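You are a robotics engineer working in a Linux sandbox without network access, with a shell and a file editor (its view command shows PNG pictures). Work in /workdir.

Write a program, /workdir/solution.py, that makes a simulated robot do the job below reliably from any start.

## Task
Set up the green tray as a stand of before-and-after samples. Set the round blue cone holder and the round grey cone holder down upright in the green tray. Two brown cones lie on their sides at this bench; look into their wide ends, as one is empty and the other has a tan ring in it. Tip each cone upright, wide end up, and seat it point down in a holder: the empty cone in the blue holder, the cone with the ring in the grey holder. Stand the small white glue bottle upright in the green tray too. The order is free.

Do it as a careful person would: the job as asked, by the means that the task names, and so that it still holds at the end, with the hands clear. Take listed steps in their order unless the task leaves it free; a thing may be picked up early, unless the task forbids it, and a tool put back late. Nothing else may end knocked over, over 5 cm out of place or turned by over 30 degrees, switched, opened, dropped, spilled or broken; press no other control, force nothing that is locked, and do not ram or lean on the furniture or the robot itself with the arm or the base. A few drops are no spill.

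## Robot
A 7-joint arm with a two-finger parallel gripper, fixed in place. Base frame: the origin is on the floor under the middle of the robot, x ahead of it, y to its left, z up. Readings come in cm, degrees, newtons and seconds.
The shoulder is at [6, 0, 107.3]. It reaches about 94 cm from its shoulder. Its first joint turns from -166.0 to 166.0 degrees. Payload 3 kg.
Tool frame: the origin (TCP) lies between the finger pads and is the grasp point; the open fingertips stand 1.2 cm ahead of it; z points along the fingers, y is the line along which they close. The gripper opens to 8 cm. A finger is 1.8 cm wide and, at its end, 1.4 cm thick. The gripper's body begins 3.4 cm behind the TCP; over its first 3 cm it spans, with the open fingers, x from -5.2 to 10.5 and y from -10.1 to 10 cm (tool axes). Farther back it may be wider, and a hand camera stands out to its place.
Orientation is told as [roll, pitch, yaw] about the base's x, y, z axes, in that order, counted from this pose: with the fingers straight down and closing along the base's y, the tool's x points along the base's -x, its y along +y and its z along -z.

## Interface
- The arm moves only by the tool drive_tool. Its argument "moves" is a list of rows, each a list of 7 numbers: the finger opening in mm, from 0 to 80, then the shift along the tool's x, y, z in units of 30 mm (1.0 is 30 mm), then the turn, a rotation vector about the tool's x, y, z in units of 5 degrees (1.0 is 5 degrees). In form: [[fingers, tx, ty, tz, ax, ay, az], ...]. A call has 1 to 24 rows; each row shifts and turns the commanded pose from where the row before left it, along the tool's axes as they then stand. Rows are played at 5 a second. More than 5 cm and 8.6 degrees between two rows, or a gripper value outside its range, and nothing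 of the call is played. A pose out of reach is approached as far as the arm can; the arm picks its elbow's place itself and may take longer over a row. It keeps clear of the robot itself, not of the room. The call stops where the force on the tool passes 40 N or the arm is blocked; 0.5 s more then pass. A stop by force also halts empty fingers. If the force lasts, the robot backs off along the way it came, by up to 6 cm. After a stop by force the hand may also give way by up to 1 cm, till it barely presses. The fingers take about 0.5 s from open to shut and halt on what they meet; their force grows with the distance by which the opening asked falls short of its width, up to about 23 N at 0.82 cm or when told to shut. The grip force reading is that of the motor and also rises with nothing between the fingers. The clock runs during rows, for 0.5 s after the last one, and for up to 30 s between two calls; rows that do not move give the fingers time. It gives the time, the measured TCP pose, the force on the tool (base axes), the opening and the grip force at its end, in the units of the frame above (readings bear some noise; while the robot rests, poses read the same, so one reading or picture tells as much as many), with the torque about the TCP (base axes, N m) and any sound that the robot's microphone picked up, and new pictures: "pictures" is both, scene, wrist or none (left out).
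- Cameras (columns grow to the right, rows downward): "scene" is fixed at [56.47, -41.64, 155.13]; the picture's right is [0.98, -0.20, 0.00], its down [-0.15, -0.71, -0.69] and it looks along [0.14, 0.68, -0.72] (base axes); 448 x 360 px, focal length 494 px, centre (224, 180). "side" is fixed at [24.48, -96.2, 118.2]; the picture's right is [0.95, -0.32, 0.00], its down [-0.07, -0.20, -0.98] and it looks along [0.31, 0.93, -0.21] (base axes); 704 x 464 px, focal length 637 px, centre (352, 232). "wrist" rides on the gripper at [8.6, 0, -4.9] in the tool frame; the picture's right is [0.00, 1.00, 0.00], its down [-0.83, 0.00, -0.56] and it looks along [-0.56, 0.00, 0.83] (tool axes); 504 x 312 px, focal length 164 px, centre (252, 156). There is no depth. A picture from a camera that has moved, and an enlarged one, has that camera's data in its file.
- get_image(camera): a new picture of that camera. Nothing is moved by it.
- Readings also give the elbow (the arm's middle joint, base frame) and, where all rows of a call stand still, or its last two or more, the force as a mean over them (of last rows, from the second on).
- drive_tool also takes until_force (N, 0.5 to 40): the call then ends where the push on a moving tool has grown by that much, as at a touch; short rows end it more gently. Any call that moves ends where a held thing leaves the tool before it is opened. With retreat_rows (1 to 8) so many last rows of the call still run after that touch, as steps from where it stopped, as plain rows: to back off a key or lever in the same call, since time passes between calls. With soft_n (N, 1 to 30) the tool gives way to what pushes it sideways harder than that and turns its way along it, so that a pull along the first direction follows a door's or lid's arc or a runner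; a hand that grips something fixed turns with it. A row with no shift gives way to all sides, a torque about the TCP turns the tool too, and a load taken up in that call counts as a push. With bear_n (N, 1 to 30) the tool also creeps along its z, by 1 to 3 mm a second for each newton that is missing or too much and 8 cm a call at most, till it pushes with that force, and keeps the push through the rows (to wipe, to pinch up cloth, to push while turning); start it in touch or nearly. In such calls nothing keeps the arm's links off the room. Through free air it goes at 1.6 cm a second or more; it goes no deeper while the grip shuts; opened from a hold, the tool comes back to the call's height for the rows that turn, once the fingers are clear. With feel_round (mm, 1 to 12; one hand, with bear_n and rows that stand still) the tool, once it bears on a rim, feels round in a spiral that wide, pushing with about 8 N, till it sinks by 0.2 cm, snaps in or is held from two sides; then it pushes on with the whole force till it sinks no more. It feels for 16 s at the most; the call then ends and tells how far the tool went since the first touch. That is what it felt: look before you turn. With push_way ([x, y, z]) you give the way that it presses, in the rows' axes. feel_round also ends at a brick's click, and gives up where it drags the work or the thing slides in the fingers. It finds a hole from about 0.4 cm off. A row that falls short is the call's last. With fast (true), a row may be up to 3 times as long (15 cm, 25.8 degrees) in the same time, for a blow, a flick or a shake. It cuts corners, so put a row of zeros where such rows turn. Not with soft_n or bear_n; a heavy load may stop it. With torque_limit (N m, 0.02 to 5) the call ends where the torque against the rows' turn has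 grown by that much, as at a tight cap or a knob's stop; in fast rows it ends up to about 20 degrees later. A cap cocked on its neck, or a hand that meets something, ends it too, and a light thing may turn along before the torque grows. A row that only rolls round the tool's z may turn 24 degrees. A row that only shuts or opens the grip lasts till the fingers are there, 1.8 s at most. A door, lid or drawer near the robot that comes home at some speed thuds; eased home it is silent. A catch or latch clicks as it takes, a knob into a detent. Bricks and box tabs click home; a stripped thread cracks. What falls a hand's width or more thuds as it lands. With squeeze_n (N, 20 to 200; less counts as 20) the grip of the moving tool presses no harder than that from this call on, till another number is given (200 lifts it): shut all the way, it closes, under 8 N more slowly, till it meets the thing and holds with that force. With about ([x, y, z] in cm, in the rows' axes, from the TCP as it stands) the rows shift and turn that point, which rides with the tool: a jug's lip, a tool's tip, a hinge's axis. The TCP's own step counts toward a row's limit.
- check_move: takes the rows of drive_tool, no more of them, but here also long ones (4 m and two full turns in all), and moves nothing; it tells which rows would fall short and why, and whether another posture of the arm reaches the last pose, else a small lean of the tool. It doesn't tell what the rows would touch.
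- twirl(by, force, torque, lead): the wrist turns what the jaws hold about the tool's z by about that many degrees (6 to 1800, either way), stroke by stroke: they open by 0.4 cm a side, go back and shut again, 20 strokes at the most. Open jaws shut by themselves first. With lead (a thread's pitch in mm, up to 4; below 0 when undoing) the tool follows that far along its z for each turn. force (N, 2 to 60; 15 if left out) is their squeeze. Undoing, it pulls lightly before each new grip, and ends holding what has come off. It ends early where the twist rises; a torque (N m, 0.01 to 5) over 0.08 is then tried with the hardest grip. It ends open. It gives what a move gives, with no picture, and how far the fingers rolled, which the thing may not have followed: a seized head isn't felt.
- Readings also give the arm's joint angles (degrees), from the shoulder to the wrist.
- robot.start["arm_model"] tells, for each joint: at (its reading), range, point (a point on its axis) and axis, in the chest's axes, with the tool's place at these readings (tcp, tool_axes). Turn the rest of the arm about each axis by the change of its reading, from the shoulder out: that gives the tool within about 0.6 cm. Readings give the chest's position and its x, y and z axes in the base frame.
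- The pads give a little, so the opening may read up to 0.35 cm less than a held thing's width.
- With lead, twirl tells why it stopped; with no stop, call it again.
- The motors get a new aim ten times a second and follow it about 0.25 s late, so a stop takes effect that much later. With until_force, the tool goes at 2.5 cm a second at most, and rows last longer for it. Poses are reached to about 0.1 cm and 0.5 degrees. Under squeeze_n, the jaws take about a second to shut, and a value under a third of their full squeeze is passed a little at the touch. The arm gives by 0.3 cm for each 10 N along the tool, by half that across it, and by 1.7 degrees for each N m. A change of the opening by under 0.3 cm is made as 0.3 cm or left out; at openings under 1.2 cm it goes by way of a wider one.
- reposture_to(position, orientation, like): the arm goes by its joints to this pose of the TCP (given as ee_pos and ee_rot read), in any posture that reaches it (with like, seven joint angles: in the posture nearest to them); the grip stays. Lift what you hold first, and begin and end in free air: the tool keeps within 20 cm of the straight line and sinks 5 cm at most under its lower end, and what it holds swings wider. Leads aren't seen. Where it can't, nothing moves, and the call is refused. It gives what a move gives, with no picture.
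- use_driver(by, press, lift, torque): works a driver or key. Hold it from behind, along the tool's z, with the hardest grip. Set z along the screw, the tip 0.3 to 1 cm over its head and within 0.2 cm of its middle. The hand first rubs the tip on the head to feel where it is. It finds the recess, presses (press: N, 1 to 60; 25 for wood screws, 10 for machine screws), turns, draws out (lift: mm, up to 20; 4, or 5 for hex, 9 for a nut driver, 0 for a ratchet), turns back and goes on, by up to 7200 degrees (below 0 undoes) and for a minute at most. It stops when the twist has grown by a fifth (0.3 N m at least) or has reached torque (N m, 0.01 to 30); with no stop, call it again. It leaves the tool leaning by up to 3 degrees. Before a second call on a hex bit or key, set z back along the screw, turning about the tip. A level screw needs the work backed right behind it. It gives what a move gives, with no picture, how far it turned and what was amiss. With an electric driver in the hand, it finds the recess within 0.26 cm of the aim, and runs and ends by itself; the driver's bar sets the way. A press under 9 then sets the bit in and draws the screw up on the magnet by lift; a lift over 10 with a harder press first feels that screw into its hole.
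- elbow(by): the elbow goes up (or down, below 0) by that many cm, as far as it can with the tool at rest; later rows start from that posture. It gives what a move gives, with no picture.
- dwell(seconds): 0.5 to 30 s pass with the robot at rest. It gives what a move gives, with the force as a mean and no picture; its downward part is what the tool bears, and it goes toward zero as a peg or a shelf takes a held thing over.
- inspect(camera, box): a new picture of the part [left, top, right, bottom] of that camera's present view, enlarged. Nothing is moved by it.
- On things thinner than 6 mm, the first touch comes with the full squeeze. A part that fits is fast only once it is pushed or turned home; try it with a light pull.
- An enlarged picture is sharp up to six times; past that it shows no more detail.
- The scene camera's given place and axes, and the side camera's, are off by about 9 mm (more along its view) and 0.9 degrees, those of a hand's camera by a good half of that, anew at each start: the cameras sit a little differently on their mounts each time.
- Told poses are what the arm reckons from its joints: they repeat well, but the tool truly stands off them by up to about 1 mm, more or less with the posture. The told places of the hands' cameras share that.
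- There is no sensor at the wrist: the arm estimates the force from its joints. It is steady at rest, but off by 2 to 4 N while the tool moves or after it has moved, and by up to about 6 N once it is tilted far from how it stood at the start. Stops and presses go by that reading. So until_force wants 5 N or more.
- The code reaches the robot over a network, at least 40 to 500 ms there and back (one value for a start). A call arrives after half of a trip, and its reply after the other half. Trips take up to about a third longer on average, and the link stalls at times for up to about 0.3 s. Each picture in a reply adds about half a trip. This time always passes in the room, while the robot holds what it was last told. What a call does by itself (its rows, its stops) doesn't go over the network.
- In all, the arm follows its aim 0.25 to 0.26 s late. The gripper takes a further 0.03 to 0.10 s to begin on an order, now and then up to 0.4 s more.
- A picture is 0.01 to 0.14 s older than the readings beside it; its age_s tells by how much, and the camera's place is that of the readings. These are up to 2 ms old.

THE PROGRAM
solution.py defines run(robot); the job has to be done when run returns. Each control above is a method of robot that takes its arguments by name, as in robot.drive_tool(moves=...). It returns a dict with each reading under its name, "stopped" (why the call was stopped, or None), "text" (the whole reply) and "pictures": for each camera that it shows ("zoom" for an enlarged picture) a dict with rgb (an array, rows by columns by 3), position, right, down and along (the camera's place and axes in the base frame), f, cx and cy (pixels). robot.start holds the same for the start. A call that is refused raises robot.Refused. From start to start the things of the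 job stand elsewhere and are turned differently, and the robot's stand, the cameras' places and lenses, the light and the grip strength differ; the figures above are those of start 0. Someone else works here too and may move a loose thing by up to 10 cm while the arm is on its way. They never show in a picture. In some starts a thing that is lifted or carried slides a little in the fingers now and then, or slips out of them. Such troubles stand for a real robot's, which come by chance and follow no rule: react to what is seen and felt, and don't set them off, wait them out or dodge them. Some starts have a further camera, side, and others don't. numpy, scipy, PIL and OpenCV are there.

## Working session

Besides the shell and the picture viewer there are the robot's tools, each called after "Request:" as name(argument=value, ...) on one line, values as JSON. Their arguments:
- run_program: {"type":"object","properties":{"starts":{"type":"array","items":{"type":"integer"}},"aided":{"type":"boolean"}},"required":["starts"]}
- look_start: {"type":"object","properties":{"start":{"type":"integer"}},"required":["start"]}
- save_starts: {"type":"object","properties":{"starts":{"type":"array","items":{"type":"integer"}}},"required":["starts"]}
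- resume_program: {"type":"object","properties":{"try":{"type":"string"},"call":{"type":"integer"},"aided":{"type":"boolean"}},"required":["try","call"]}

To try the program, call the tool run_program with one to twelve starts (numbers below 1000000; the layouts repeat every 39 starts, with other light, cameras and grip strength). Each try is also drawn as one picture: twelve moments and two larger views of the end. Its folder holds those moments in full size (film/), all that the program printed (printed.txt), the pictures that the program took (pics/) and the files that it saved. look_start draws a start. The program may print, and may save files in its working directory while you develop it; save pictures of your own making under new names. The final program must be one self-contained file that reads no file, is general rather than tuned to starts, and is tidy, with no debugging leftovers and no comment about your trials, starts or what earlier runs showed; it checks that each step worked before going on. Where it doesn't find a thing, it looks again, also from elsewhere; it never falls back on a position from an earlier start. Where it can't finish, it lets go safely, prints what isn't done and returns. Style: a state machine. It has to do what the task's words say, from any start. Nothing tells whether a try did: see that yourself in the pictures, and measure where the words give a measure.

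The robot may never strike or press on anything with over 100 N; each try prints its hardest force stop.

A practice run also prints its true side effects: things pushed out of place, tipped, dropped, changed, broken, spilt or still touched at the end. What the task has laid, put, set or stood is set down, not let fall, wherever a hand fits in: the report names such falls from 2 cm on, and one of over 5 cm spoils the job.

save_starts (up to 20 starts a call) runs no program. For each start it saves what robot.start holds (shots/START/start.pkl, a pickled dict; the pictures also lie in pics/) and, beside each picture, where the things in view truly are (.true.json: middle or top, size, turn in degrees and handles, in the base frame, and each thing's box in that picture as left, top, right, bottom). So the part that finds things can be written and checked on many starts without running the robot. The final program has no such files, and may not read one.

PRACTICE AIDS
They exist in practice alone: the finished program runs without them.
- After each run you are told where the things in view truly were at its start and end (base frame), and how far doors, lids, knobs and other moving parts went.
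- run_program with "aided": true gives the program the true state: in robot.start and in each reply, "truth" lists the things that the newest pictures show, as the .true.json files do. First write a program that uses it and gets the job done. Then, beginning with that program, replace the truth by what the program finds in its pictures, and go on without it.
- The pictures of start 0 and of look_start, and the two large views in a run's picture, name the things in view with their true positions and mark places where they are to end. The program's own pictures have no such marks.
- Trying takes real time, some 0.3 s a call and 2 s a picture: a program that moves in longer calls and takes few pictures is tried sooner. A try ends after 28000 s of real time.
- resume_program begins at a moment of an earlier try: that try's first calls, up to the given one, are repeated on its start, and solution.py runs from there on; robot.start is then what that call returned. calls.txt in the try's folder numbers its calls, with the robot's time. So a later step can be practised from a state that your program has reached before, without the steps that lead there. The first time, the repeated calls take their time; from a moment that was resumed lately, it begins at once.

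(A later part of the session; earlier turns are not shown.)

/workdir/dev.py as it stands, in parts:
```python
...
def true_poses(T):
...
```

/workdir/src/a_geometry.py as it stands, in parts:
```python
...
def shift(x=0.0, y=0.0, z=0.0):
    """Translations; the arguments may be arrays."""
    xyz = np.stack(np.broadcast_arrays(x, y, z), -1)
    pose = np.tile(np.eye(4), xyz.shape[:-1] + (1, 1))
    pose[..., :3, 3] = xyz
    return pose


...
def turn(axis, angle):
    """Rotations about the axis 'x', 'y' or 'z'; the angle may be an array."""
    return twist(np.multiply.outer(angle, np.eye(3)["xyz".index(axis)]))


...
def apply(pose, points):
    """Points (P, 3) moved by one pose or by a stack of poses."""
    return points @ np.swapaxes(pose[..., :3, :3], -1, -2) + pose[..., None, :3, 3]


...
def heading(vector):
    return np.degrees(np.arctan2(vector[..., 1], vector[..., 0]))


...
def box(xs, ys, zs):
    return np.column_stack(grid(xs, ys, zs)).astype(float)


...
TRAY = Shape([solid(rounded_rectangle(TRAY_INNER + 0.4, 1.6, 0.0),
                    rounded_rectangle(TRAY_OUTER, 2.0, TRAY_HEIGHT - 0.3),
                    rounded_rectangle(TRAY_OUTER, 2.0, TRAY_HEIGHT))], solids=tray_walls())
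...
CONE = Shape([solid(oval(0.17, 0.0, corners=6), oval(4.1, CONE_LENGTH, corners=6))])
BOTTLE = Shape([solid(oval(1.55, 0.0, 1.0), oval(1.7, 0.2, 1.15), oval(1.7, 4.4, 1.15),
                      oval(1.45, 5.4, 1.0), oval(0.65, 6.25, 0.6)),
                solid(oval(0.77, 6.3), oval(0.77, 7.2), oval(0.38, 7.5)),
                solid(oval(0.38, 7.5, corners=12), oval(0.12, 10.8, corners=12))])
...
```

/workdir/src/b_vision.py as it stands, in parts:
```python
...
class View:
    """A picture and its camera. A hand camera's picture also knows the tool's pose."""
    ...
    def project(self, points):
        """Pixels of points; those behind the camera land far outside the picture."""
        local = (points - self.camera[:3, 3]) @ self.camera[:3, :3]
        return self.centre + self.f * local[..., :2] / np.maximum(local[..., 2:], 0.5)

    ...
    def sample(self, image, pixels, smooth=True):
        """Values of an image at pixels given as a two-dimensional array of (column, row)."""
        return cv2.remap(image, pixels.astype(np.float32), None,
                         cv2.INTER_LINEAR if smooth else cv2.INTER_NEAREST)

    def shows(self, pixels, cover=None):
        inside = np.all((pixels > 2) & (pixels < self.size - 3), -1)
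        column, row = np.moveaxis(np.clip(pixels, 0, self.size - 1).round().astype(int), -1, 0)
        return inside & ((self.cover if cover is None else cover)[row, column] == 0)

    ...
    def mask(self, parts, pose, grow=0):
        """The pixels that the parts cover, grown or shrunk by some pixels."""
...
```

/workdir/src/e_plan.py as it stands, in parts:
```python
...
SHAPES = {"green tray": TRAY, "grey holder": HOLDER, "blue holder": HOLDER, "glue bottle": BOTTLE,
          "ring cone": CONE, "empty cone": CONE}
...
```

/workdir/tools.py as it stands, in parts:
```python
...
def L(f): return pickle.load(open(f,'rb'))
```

Request:
run_program(starts=[0,8], aided=true)

```text
start 0: the program ran to its end; ended at 172 s after 122 calls; force stops 0; side effects: none; picture: runs/010_start0/film.png
truly, at the start (base frame, cm): cone holder middle [92.5, 20.8, 77.6], turned -44.0 degrees; green packing tray top [53.3, 32.1, 75.4], turned -47.0 degrees; cone holder middle [80.0, 23.6, 77.6], turned 64.0 degrees; brown cone middle [70.6, 6.6, 76.8], turned 30.0 degrees; blue cone holder top [92.5, 20.8, 75.5], turned -44.0 degrees; finished cone middle [44.3, 31.1, 77.2], turned 128.0 degrees; grey cone holder top [80.0, 23.6, 75.5], turned 64.0 degrees; glue bottle middle [96.2, 8.8, 80.4], turned 178.0 degrees
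truly, at the end (base frame, cm): cone holder middle [56.9, 28.2, 78.0], turned 89.0 degrees; green packing tray top [53.3, 32.1, 75.4], turned -47.0 degrees; cone holder middle [55.5, 41.9, 78.0], turned -19.0 degrees; brown cone middle [56.9, 28.2, 80.8], turned -151.0 degrees; blue cone holder top [56.9, 28.2, 75.9], turned 89.0 degrees; finished cone middle [55.5, 41.9, 80.8], turned 161.0 degrees; grey cone holder top [55.5, 41.9, 75.9], turned -19.0 degrees; glue bottle middle [47.1, 26.5, 80.8], turned -12.0 degrees; green packing tray middle [53.3, 32.1, 77.5], turned -47.0 degrees; tied cable coil middle [67.5, 61.9, 75.8], turned -105.0 degrees
t_top_z': [75.4, 80.6]}, {'name': 'green packing tray', 'top': [53.3, 32.1, 75.4], 'size': [22.8, 27.8], 'yaw': -47.0}, {'name': 'cone holder', 'centre': [55.5, 41.9, 78.0], 'size': [8.4, 8.0, 5.2], 'yaw': -19.0, 'tilt': 0, 'foot_top_z': [75.4, 80.6]}, {'name': 'brown cone', 'centre': [70.6, 6.6, 77.9], 'size': [8.2, 7.1, 9.9], 'yaw': 30.0, 'tilt': 72, 'foot_top_z': [73.0, 82.8]}, {'name': 'blue cone holder', 'top': [57.0, 28.0, 75.9], 'size': [3.6, 3.6], 'yaw': 88.0}, {'name': 'finished cone', 'centre': [55.5, 41.9, 80.8], 'size': [8.2, 7.1, 9.9], 'yaw': 161.0, 'tilt': 0, 'foot_top_z': [75.8, 85.8]}, {'name': 'grey cone holder', 'top': [55.5, 41.9, 75.9], 'size': [3.6, 3.6], 'yaw': -19.0}, {'name': 'glue bottle', 'centre': [47.1, 26.5, 80.8], 'size': [3.4, 2.3, 10.8], 'yaw': -12.0, 'tilt': 0, 'foot_top_z': [75.4, 86.2]}, {'name': 'tan ring', 'centre': [93.4, -10.7, 77.5], 'size': [6.7, 5.8, 1.6], 'yaw': -162.0, 'tilt': 138, 'foot_top_z': [74.0, 81.0]}, {'name': 'tan ring', 'centre': [92.3, -12.3, 77.1], 'size': [6.7, 5.8, 1.6], 'yaw': -119.0, 'tilt': 156, 'foot_top_z': [75.0, 79.2]}, {'name': 'tan ring', 'centre': [90.6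, -14.9, 75.8], 'size': [6.7, 5.8, 1.6], 'yaw': 124.0, 'tilt': 0, 'foot_top_z': [75.0, 76.6]}, {'name': 'tan ring', 'centre': [97.2, -7.5, 77.3], 'size': [6.7, 5.8, 1.6], 'yaw': 146.0, 'tilt': 12, 'foot_top_z': [75.6, 78.9]}, {'name': 'tan ring', 'centre': [97.7, -7.4, 75.8], 'size': [6.7, 5.8, 1.6], 'yaw': -107.0, 'tilt': 0, 'foot_top_z': [75.0, 76.6]}, {'name': 'tan ring', 'centre': [101.9, -2.8, 78.4], 'size': [6.7, 5.8, 1.6], 'yaw': 155.0, 'tilt': 179, 'foot_top_z': [77.5, 79.3]}, {'name': 'tan ring', 'centre': [101.9, -2.8, 77.2], 'size': [6.7, 5.8, 1.6], 'yaw': 157.0, 'tilt': 179, 'foot_top_z': [76.4, 78.0]}, {'name': 'tan ring', 'centre': [101.9, -2.8, 75.8], 'size': [6.7, 5.8, 1.6], 'yaw': 170.0, 'tilt': 180, 'foot_top_z': [75.0, 76.6]}]}
   over r58.9 tilt 40 to 121 st 0.2 q7 -140 err 0.12 0.2 q [56.2, 44.1, -49.0, 93.1, 54.5, 96.5, -156.2] F [2.6, -1.0, -0.6] op 7.0 t 164.2 
   down r58.9 tilt 40 to 121 st 0.1 q7 -146 err 0.17 0.4 q [55.3, 50.0, -46.9, 93.3, 58.5, 93.1, -159.7] F [1.6, -0.2, 1.6] op 7.0 t 168.2 stopped in row 7: the force on the tool changed by as much as was asked; the commanded pose now lies on the row's line, as far along as the tool got
   back r62.9 tilt 40 to 127 st 0.1 q7 -140 err 0.15 0.4 q [45.3, 50.6, -47.8, 76.8, 54.5, 105.1, -155.1] F [2.1, 1.2, -0.6] op 7.98 t 171.9 
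   placed off [-0.22  0.2  -0.  ]

start 8: the program ran to its end; ended at 177 s after 121 calls; force stops 0; side effects: none; picture: runs/010_start8/film.png
truly, at the start (base frame, cm): cone holder middle [96.2, 13.6, 77.6], turned -27.0 degrees; green packing tray top [55.9, 37.5, 75.4], turned -45.0 degrees; cone holder middle [62.9, 16.3, 77.6], turned -45.0 degrees; brown cone middle [70.6, 6.6, 76.8], turned 30.0 degrees; blue cone holder top [96.2, 13.6, 75.5], turned -27.0 degrees; finished cone middle [46.9, 36.1, 77.2], turned 130.0 degrees; grey cone holder top [62.9, 16.3, 75.5], turned -45.0 degrees; glue bottle middle [87.0, -0.8, 80.4], turned 148.0 degrees
truly, at the end (base frame, cm): cone holder middle [61.7, 43.3, 78.0], turned -142.0 degrees; green packing tray top [55.9, 37.5, 75.4], turned -45.0 degrees; cone holder middle [54.0, 27.8, 78.0], turned 90.0 degrees; brown cone middle [61.7, 43.3, 80.8], turned 98.0 degrees; blue cone holder top [61.7, 43.3, 75.9], turned -142.0 degrees; finished cone middle [54.0, 27.8, 80.8], turned -150.0 degrees; grey cone holder top [54.0, 27.8, 75.9], turned 90.0 degrees; glue bottle middle [59.8, 33.6, 80.8], turned 63.0 degrees; green packing tray middle [55.9, 37.5, 77.5], turned -45.0 degrees; black backpack middle [42.7, 62.8, 82.5], turned -45.0 degrees; tied cable coil middle [67.5, 61.9, 75.8], turned -105.0 degrees; backpack strap middle [26.4, 42.3, 67.6]; white rag middle [75.1, 72.5, 78.8], its own corners [[68.1, 77.6, 79.1], [78.8, 80.1, 79.1], [82.0, 67.0, 79.1], [72.1, 66.3, 75.1]], 90% lying open
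142.0, 'tilt': 0, 'foot_top_z': [75.4, 80.6]}, {'name': 'green packing tray', 'top': [55.9, 37.5, 75.4], 'size': [22.8, 27.8], 'yaw': -45.0}, {'name': 'cone holder', 'centre': [54.0, 27.8, 78.0], 'size': [8.4, 8.0, 5.2], 'yaw': 90.0, 'tilt': 0, 'foot_top_z': [75.4, 80.6]}, {'name': 'brown cone', 'centre': [70.6, 6.7, 77.7], 'size': [8.2, 7.1, 9.9], 'yaw': 30.0, 'tilt': 71, 'foot_top_z': [72.8, 82.7]}, {'name': 'blue cone holder', 'top': [61.6, 43.3, 75.9], 'size': [3.6, 3.6], 'yaw': -142.0}, {'name': 'finished cone', 'centre': [54.0, 27.8, 80.8], 'size': [8.2, 7.1, 9.9], 'yaw': -150.0, 'tilt': 0, 'foot_top_z': [75.8, 85.8]}, {'name': 'grey cone holder', 'top': [54.0, 27.8, 75.9], 'size': [3.6, 3.6], 'yaw': 90.0}, {'name': 'glue bottle', 'centre': [59.8, 33.6, 80.8], 'size': [3.4, 2.3, 10.8], 'yaw': 63.0, 'tilt': 0, 'foot_top_z': [75.4, 86.2]}, {'name': 'tan ring', 'centre': [93.4, -10.7, 77.5], 'size': [6.7, 5.8, 1.6], 'yaw': -162.0, 'tilt': 138, 'foot_top_z': [74.0, 81.0]}, {'name': 'tan ring', 'centre': [92.3, -12.3, 77.1], 'size': [6.7, 5.8, 1.6], 'yaw': -119.0, 'tilt': 156, 'foot_top_z': [75.0, 79.2]}, {'name': 'tan ring', 'centre': [90.6, -14.9, 75.8], 'size': [6.7, 5.8, 1.6], 'yaw': 124.0, 'tilt': 0, 'foot_top_z': [75.0, 76.6]}, {'name': 'tan ring', 'centre': [97.2, -7.5, 77.3], 'size': [6.7, 5.8, 1.6], 'yaw': 146.0, 'tilt': 12, 'foot_top_z': [75.6, 78.9]}, {'name': 'tan ring', 'centre': [97.7, -7.4, 75.8], 'size': [6.7, 5.8, 1.6], 'yaw': -107.0, 'tilt': 0, 'foot_top_z': [75.0, 76.6]}, {'name': 'tan ring', 'centre': [101.9, -2.8, 78.4], 'size': [6.7, 5.8, 1.6], 'yaw': 155.0, 'tilt': 179, 'foot_top_z': [77.5, 79.3]}, {'name': 'tan ring', 'centre': [101.9, -2.8, 77.2], 'size': [6.7, 5.8, 1.6], 'yaw': 157.0, 'tilt': 179, 'foot_top_z': [76.4, 78.0]}, {'name': 'tan ring',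 'centre': [101.9, -2.8, 75.8], 'size': [6.7, 5.8, 1.6], 'yaw': 170.0, 'tilt': 180, 'foot_top_z': [75.0, 76.6]}]}
   over r69.3 tilt 32 to  -0 st 0.0 q7   -2 err 0.17 0.4 q [36.2, 27.7, 1.3, 117.0, -3.1, 2.9, 2.6] F [1.3, -0.2, 0.3] op 6.97 t 168.9 
   down r69.3 tilt 32 to  -0 st 0.0 q7   -2 err 0.04 0.2 q [37.6, 35.3, -0.2, 115.4, -3.5, -2.7, 3.1] F [0.4, -0.3, 1.2] op 6.97 t 172.8 stopped in row 7: the force on the tool changed by as much as was asked; the commanded pose now lies on the row's line, as far along as the tool got
   back r63.5 tilt 32 to  -0 st 0.0 q7   -2 err 0.11 0.2 q [36.8, 16.4, 0.6, 129.6, -3.5, 2.1, 3.0] F [-0.1, 1.2, 0.5] op 7.97 t 176.6 
   placed off [0. 0. 0.]
```

```bash
cd /workdir; for s in 0 8; do sed -e "s/, 'truth.*//" -e "s/; the commanded pose now.*//" runs/010_start$s/printed.txt | cut -c1-260 | grep -v -e "^   shut" -e "^   back" | head -60; done | cut -c1-230 | head -75
```

```text
grey holder True
   check 33 {'stopped': None, 'text': 'every row is in reach', 'every row is in reach': ''
   hover r77.7 tilt  0 to 151 st 0.0 q7 -151 err 0.12 0.2 q [8.3, 55.5, 16.1, 60.2, -14.2, 66.0, -145.5] F [0.8, 1.5, 0.2] op 8.01 t 11.7 
   pick r77.7 tilt  0 to 151 st 0.0 q7 -151 err 0.04 0.4 q [9.4, 66.3, 14.7, 56.9, -16.0, 58.8, -145.0] F [1.5, 0.2, 0.8] op 8.01 t 14.4 
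   check 22 {'stopped': None, 'text': 'every row is in reach', 'every row is in reach': ''
   over r64.8 tilt  0 to  45 st 0.0 q7  -42 err 0.18 0.7 q [34.8, 38.4, 5.6, 104.4, -5.5, 37.3, -42.3] F [1.2, 0.4, -3.1] op 5.77 t 22.8 
   down r64.8 tilt  0 to  45 st 0.0 q7  -42 err 0.09 0.2 q [35.2, 40.4, 5.2, 103.9, -5.8, 35.8, -41.1] F [2.2, -0.1, -1.3] op 5.77 t 25.0 stopped in row 3: the force on the tool changed by as much as was asked
   placed off [-0.08  0.01  0.  ]
ring cone True
   check 12 {'stopped': None, 'text': 'every row is in reach', 'every row is in reach': ''
   hover r58.5 tilt 34 to 142 st 0.0 q7  -31 err 0.07 0.3 q [23.5, 36.4, 6.1, 92.1, 14.3, 81.4, -30.6] F [1.7, -0.5, 0.1] op 7.94 t 33.6 
   pick r53.7 tilt 34 to 138 st 0.1 q7  -36 err 0.07 0.3 q [25.3, 38.1, 7.6, 105.5, 15.9, 66.3, -31.4] F [1.8, 0.5, 0.2] op 7.94 t 36.4 
   check 19 {'stopped': None, 'text': 'every row is in reach', 'every row is in reach': ''
   over r64.1 tilt 48 to  61 st 0.6 q7 -123 err 0.10 0.3 q [7.5, 27.0, 26.5, 114.8, 59.7, 39.1, -118.3] F [0.1, 0.4, 0.0] op 7.0 t 44.1 
   down r64.1 tilt 48 to  61 st 0.7 q7 -128 err 0.02 0.3 q [9.0, 34.3, 25.3, 113.0, 62.7, 35.7, -124.7] F [2.5, 1.1, 2.0] op 7.0 t 48.1 stopped in row 7: the force on the tool changed by as much as was asked
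   placed off [ 0.02  0.11 -0.  ]
glue bottle False
   check 25 {'stopped': None, 'text': 'every row is in reach', 'every row is in reach': ''
   hover r81.9 tilt 50 to  -8 st 0.4 q7 -180 err 0.07 0.2 q [17.5, 53.1, -20.6, 85.7, -38.7, -8.4, -124.8] F [-0.4, 0.4, -0.5] op 8.01 t 60.7 
   pick r90.2 tilt 50 to  -8 st 0.9 q7 -151 err 0.09 0.3 q [3.2, 82.0, 1.4, 40.4, -33.8, 9.4, -144.2] F [-1.1, 0.1, 0.7] op 8.01 t 63.6 
   check 9 {'stopped': None, 'text': 'every row is in reach', 'every row is in reach': ''
   over r78.7 tilt 50 to   4 st 0.2 q7 -174 err 0.09 0.2 q [12.3, 57.0, -14.9, 88.0, -44.6, -21.4, -133.2] F [1.3, 0.5, -0.6] op 1.54 t 69.6 
   down r78.7 tilt 50 to   4 st 0.2 q7 -174 err 0.11 0.5 q [14.7, 59.3, -17.8, 87.3, -41.9, -23.1, -133.7] F [-0.6, 1.3, -0.5] op 1.54 t 71.8 stopped in row 2: the force on the tool changed by as much as was asked
   placed off [0.1 0.  0. ]
glue bottle True
   check 65 {'stopped': None, 'text': 'every row is in reach', 'every row is in reach': ''
   hover r76.7 tilt 32 to  68 st 0.2 q7   84 err 0.21 0.4 q [35.8, 68.9, -63.9, 73.8, 93.2, 81.7, 71.0] F [0.4, -0.5, 1.0] op 7.94 t 92.7 
   pick r79.0 tilt 32 to  65 st 0.2 q7   84 err 0.11 0.2 q [33.9, 78.8, -58.2, 63.4, 97.3, 73.6, 74.5] F [1.8, 0.3, 0.9] op 7.94 t 95.5 
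   check 33 {'stopped': None, 'text': 'every row is in reach', 'every row is in reach': ''
   over r49.3 tilt 32 to-165 st 0.0 q7   -8 err 0.18 0.4 q [94.8, 64.5, -66.9, 110.1, 45.7, 82.5, -44.8] F [0.0, 0.5, 1.2] op 2.87 t 107.3 
   down r49.3 tilt 32 to-165 st 0.0 q7   -8 err 0.07 0.3 q [93.9, 64.8, -65.3, 110.0, 46.6, 81.3, -44.4] F [1.2, 0.4, 2.5] op 2.87 t 109.3 stopped in row 2: the force on the tool changed by as much as was asked
   placed off [-0.2  -0.01 -0.  ]
blue holder True
   check 18 {'stopped': None, 'text': 'every row is in reach', 'every row is in reach': ''
   hover r82.6 tilt 34 to   3 st 0.0 q7   -8 err 0.19 0.3 q [52.7, 73.3, -61.0, 74.2, 88.4, 40.5, -42.6] F [0.9, 1.0, 0.1] op 7.94 t 118.8 
   pick r88.8 tilt 34 to   2 st 1.4 q7   -2 err 0.08 0.3 q [26.7, 96.9, -63.0, 23.7, 77.1, 40.1, -16.8] F [1.0, -0.4, -1.1] op 7.94 t 121.7 
   check 31 {'stopped': None, 'text': 'every row is in reach', 'every row is in reach': ''
   over r58.4 tilt 34 to 120 st 0.1 q7 -146 err 0.12 0.4 q [58.8, 52.2, -46.2, 97.3, 60.1, 83.8, -161.0] F [2.4, 0.2, -2.6] op 5.18 t 133.0 
   down r58.4 tilt 34 to 120 st 0.1 q7 -146 err 0.08 0.2 q [58.3, 53.1, -45.0, 97.5, 60.6, 82.0, -161.7] F [2.0, 0.3, -1.5] op 5.18 t 135.2 stopped in row 3: the force on the tool changed by as much as was asked
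   placed off [-0.12 -0.    0.  ]
empty cone True
   check 38 {'stopped': None, 'text': 'every row is in reach', 'every row is in reach': ''
   hover r66.4 tilt 39 to  93 st 0.3 q7    4 err 0.07 0.2 q [29.4, 58.9, -60.0, 89.3, 82.4, 93.5, -6.9] F [1.6, -0.6, 1.2] op 7.98 t 149.0 
   pick r66.3 tilt 39 to  87 st 0.3 q7    4 err 0.04 0.2 q [33.8, 64.6, -54.5, 90.6, 89.3, 85.8, -7.5] F [2.6, 0.0, 1.0] op 7.98 t 151.7 
   check 39 {'stopped': None, 'text': 'every row is in reach', 'every row is in reach': ''
   over r58.9 tilt 40 to 121 st 0.2 q7 -140 err 0.12 0.2 q [56.2, 44.1, -49.0, 93.1, 54.5, 96.5, -156.2] F [2.6, -1.0, -0.6] op 7.0 t 164.2 
   down r58.9 tilt 40 to 121 st 0.1 q7 -146 err 0.17 0.4 q [55.3, 50.0, -46.9, 93.3, 58.5, 93.1, -159.7] F [1.6, -0.2, 1.6] op 7.0 t 168.2 stopped in row 7: the force on the tool changed by as much as was asked
   placed off [-0.22  0.2  -0.  ]
grey holder True
   check 16 {'stopped': None, 'text': 'every row is in reach', 'every row is in reach': ''
   hover r60.4 tilt 12 to 121 st 0.0 q7   50 err 0.03 0.1 q [6.3, 25.6, 5.9, 109.8, 9.5, 51.6, 50.5] F [0.5, -0.1, 0.8] op 7.99 t 7.1 
   pick r59.2 tilt 12 to 119 st 0.0 q7   50 err 0.05 0.0 q [8.0, 36.1, 6.3, 111.6, 10.2, 39.3, 50.0] F [0.7, 0.0, 1.8] op 7.99 t 9.9 
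   check 31 {'stopped': None, 'text': 'every row is in reach', 'every row is in reach': ''
   over r55.5 tilt 12 to-120 st 0.0 q7  -48 err 0.10 0.2 q [12.9, 30.9, 18.9, 119.1, -31.1, 41.8, -34.9] F [0.3, -0.3, -2.1] op 5.19 t 21.1 
   down r55.5 tilt 12 to-120 st 0.0 q7  -48 err 0.04 0.1 q [13.4, 32.7, 18.2, 118.7, -32.1, 40.7, -34.2] F [0.2, 0.1, -2.2] op 5.19 t 23.2 stopped in row 2: the force on the tool changed by as much as was asked
   placed off [-0.06  0.06  0.  ]
ring cone True
   check 12 {'stopped': None, 'text': 'every row is in reach', 'every row is in reach': ''
   hover r63.7 tilt 34 to 142 st 0.1 q7  -31 err 0.11 0.4 q [14.5, 48.9, 24.1, 75.3, 2.2, 87.0, -21.0] F [-0.3, -0.4, 2.5] op 7.99 t 31.9 
   pick r58.9 tilt 34 to 138 st 0.1 q7  -31 err 0.07 0.2 q [14.8, 48.0, 24.1, 92.5, 2.4, 70.1, -21.3] F [1.1, -0.1, 1.8] op 7.99 t 34.7 
   check 24 {'stopped': None, 'text': 'every row is in reach', 'every row is in reach': ''
   over r56.1 tilt 48 to 121 st 0.1 q7 -146 err 0.13 0.4 q [-19.2, 41.0, 43.8, 99.8, 10.5, 79.6, -129.9] F [1.3, -1.1, 0.4] op 6.99 t 43.7 
   down r56.1 tilt 48 to 121 st 0.2 q7 -146 err 0.05 0.2 q [-17.0, 46.9, 41.2, 99.5, 7.9, 74.4, -131.7] F [2.3, 0.5, 2.0] op 6.99 t 47.7 stopped in row 7: the force on the tool changed by as much as was asked
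   placed off [-0.06  0.06 -0.  ]
glue bottle True
   check 20 {'stopped': None, 'text': 'every row is in reach', 'every row is in reach': ''
   hover r73.7 tilt 40 to  -2 st 0.0 q7 -180 err 0.12 0.5 q [-5.9, 41.0, -1.8, 101.1, -61.5, -4.8, -122.1] F [0.0, 1.0, -0.2] op 7.98 t 57.7 
   pick r80.8 tilt 40 to  -1 st 0.0 q7 -174 err 0.09 0.4 q [-12.1, 62.2, 8.7, 77.4, -56.0, 2.4, -133.6] F [-0.6, 1.7, 0.4] op 7.98 t 60.5 
   check 31 {'stopped': None, 'text': 'every row is in reach', 'every row is in reach': ''
   over r63.5 tilt 40 to-120 st 0.1 q7  -36 err 0.17 0.1 q [39.0, 50.4, 2.1, 81.7, -32.6, 78.1, -35.7] F [0.2, 0.6, 0.4] op 2.35 t 72.0 
   down r63.5 tilt 40 to-120 st 0.1 q7  -36 err 0.07 0.2 q [39.1, 52.0, 2.0, 80.9, -32.7, 77.2, -35.1] F [0.1, 0.5, 1.7] op 2.35 t 74.2 stopped in row 2: the force on the tool changed by as much as was asked
   placed off [-0.06  0.06 -0.  ]
blue holder False
   check 22 {'stopped': None, 'text': 'every row is in reach', 'every row is in reach': ''
   hover r81.8 tilt 50 to  -6 st 0.2 q7 -186 err 0.05 0.0 q [9.9, 55.7, -10.4, 75.4, -80.2, -4.8, -92.6] F [0.0, 0.7, -0.2] op 7.99 t 85.9 
```

View /workdir/runs/010_start8/film.png

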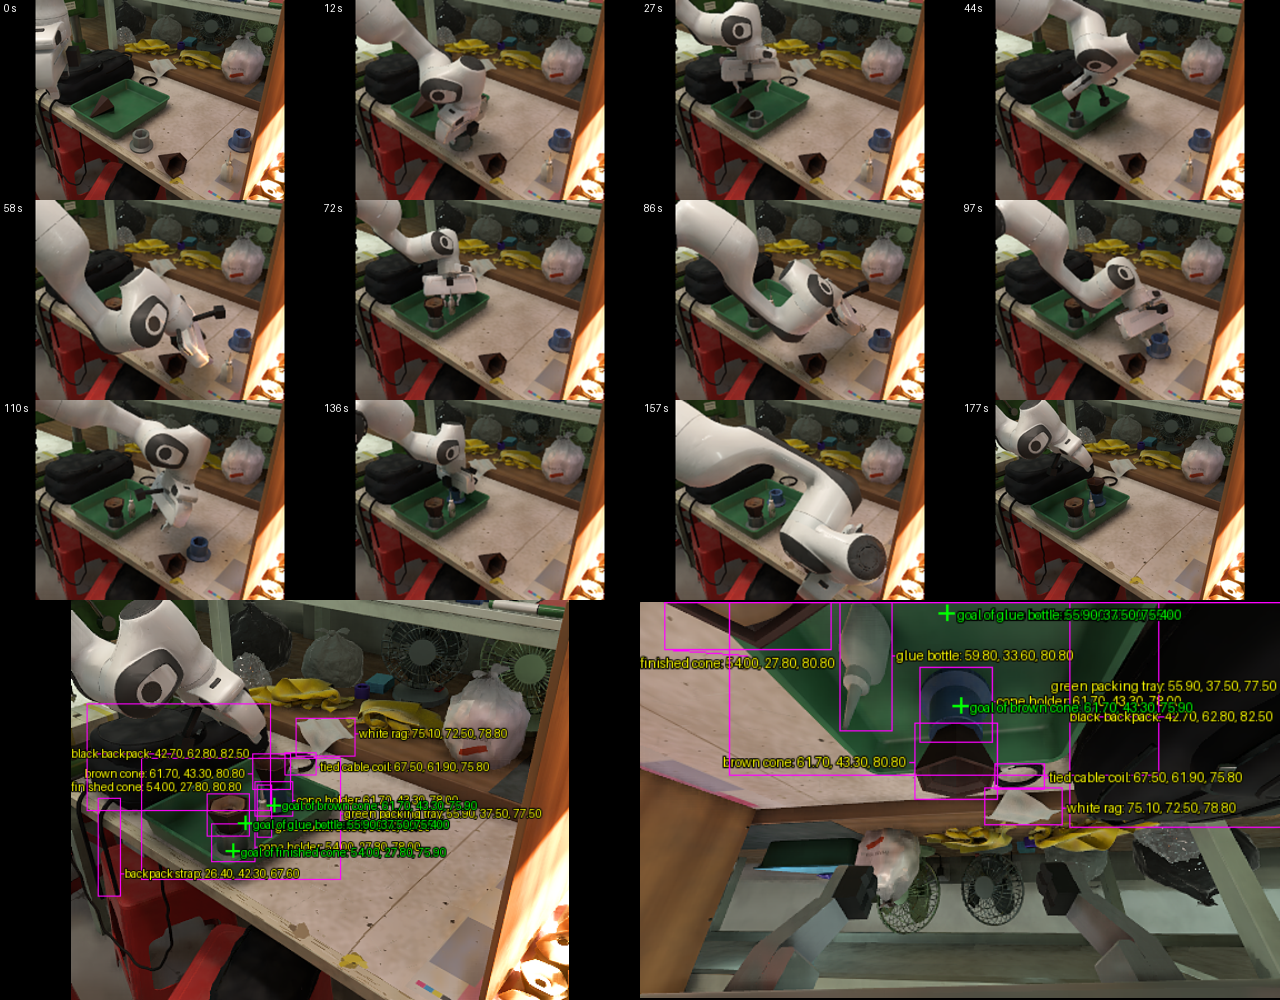

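```bash
cd /workdir; cat > data.py <<'E'
from dev import *
import glob
np.set_printoptions(suppress=True,precision=2,linewidth=220)
NAMES={'tray':'green tray','grey':'grey holder','blue':'blue holder','bottle':'glue bottle','finis':'ring cone','brown':'empty cone'}
def surveys():
    for f in sorted(glob.glob('/workdir/runs/00[79]_start*/data.pkl')):
        s=int(f.split('start')[1].split('/')[0]); d=L(f)
        T={}
        for t in d['start']['truth']+[t for v in d['views'] for t in v['truth']]:
            c=t.get('centre',t.get('top'))
            if c and c[2]>74: T.setdefault(t['name'],t)
        yield s,d,{NAMES[k]:p for k,(sh,p) in true_poses(list(T.values())).items()},T
def bench_frame(P):
    d=P['empty cone']; yaw=heading(d[:3,2])+15; yaw=0 if abs(yaw)<20 else -45
    c=apply(d,CONE.middle[None])[0]
    return shift(c[0],c[1],0)@turn('z',yaw)@shift(-45.2,-54.6,0)
E
cat > v/c1.py <<'E'
import sys; sys.path.insert(0,'/workdir')
from data import *
rows={}
for s,d,P,T in surveys():
    B=bench_frame(P)
    for pic,tag in [(v['zoom'],'w') for v in d['views']]+[(d['start']['pictures']['scene'],'s')]:
        v=View(pic)
        def col(pts):
            px=v.project(pts); ok=v.shows(px)
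            if ok.mean()<0.5: return None
            return np.median(v.sample(v.rgb,px[ok][None])[0].astype(float),0)
        out={}
        for n,p in P.items():
            sh=SHAPES[n]
            if sh is TRAY: c=col(apply(p,box(np.linspace(-9,9,7),np.linspace(-10,10,7),[0.4])))
            else:
                m=v.mask(sh.parts[:1] if sh is BOTTLE else sh.parts,p,-2)>0
                c=np.median(v.rgb[m],0) if m.sum()>40 else None
            out[n]=c
        out['bench']=col(apply(B,box(np.linspace(30,58,8),np.linspace(60,85,8),[75])))
        out['wall']=col(apply(B,box([70],np.linspace(60,85,8),[78,80,83])))
        out['bag']=col(apply(B,box(np.linspace(-12,-5,4),np.linspace(58,80,8),[85])))
        for n,c in out.items():
            if c is None: continue
            l=np.log(c+2); rows.setdefault((tag,n),[]).append([l.mean(),l[0]-l[1],l[2]-l[1]]+([*(lambda b:[l.mean()-b.mean(),l[0]-l[1]-b[0]+b[1],l[2]-l[1]-b[2]+b[1]])(np.log(out['bench']+2))] if out['bench'] is not None else [np.nan]*3))
for k in sorted(rows):
    a=np.array(rows[k]); print('%s %-12s n=%2d'%(*k,len(a)),' | '.join('%5.2f %5.2f %5.2f'%tuple(np.nanpercentile(a[:,j],[0,50,100])) for j in range(6)))
E
python v/c1.py
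```

```text
s bag          n=16  2.45  3.08  3.56 | -0.08  0.03  0.17 | -0.18 -0.04  0.06 | -2.37 -1.77 -1.54 | -0.22 -0.15 -0.04 |  0.02  0.11  0.17
s bench        n=24  4.56  4.83  5.12 |  0.11  0.16  0.22 | -0.23 -0.13 -0.07 |  0.00  0.00  0.00 |  0.00  0.00  0.00 |  0.00  0.00  0.00
s blue holder  n=24  3.80  4.06  4.44 | -0.28 -0.11  0.31 |  0.12  0.22  0.31 | -0.95 -0.75 -0.46 | -0.41 -0.28  0.14 |  0.25  0.35  0.40
s empty cone   n=24  3.18  3.68  4.20 |  0.23  0.34  0.57 | -0.42 -0.17 -0.09 | -1.68 -1.09 -0.79 |  0.07  0.17  0.40 | -0.21 -0.03  0.03
s glue bottle  n=24  4.32  4.73  5.11 |  0.00  0.15  0.36 | -0.28 -0.17 -0.05 | -0.52 -0.07  0.09 | -0.14 -0.01  0.19 | -0.09 -0.04  0.04
s green tray   n=24  3.92  4.21  4.66 | -0.54 -0.38 -0.25 | -0.56 -0.37 -0.23 | -0.86 -0.60 -0.46 | -0.72 -0.51 -0.44 | -0.33 -0.22 -0.16
s grey holder  n=24  3.80  4.10  4.61 | -0.19  0.04  0.31 | -0.24 -0.12 -0.04 | -0.90 -0.70 -0.28 | -0.30 -0.12  0.17 | -0.11  0.01  0.09
s ring cone    n=24  2.88  3.47  3.98 |  0.07  0.23  0.46 | -0.47 -0.33 -0.12 | -1.98 -1.41 -1.14 | -0.13  0.08  0.26 | -0.32 -0.19 -0.02
s wall         n=19  3.83  4.00  5.47 | -0.00  0.41  0.51 | -0.65 -0.57 -0.17 | -1.00 -0.80  0.75 | -0.19  0.26  0.32 | -0.51 -0.45 -0.01
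w bag          n=20  2.41  2.95  3.32 | -0.15 -0.05  0.12 | -0.21 -0.05  0.15 | -2.25 -1.95 -1.71 | -0.22 -0.15 -0.04 |  0.05  0.10  0.18
w bench        n=69  4.51  4.81  5.11 | -0.01  0.13  0.23 | -0.26 -0.14 -0.03 |  0.00  0.00  0.00 |  0.00  0.00  0.00 |  0.00  0.00  0.00
w blue holder  n=68  3.77  4.09  4.37 | -0.80 -0.20 -0.04 | -0.48  0.25  0.33 | -0.94 -0.72 -0.44 | -0.43 -0.34 -0.25 |  0.30  0.39  0.43
w empty cone   n=61  3.02  3.57  4.71 |  0.14  0.37  0.50 | -0.36 -0.18 -0.07 | -1.82 -1.23 -0.12 | -0.00  0.23  0.32 | -0.18 -0.04  0.03
w glue bottle  n=50  3.32  4.72  4.98 | -0.03  0.08  0.27 | -0.28 -0.14 -0.06 | -1.44 -0.05  0.29 | -0.14 -0.07  0.10 | -0.10 -0.00  0.05
w green tray   n=49  3.70  4.01  4.30 | -0.63 -0.48 -0.30 | -0.53 -0.40 -0.30 | -1.02 -0.83 -0.47 | -0.68 -0.62 -0.46 | -0.32 -0.25 -0.16
w grey holder  n=72  3.78  4.18  4.58 | -0.56 -0.01  0.11 | -0.41 -0.11 -0.02 | -0.98 -0.63 -0.31 | -0.23 -0.14 -0.07 | -0.05  0.02  0.07
w ring cone    n=48  2.87  3.40  3.83 |  0.12  0.33  0.49 | -0.52 -0.19 -0.06 | -1.75 -1.40 -1.09 | -0.02  0.23  0.41 | -0.33 -0.08  0.07
w wall         n=23  3.69  3.97  4.24 |  0.32  0.45  0.50 | -0.78 -0.58 -0.46 | -0.98 -0.80 -0.57 |  0.23  0.28  0.34 | -0.53 -0.44 -0.40
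```

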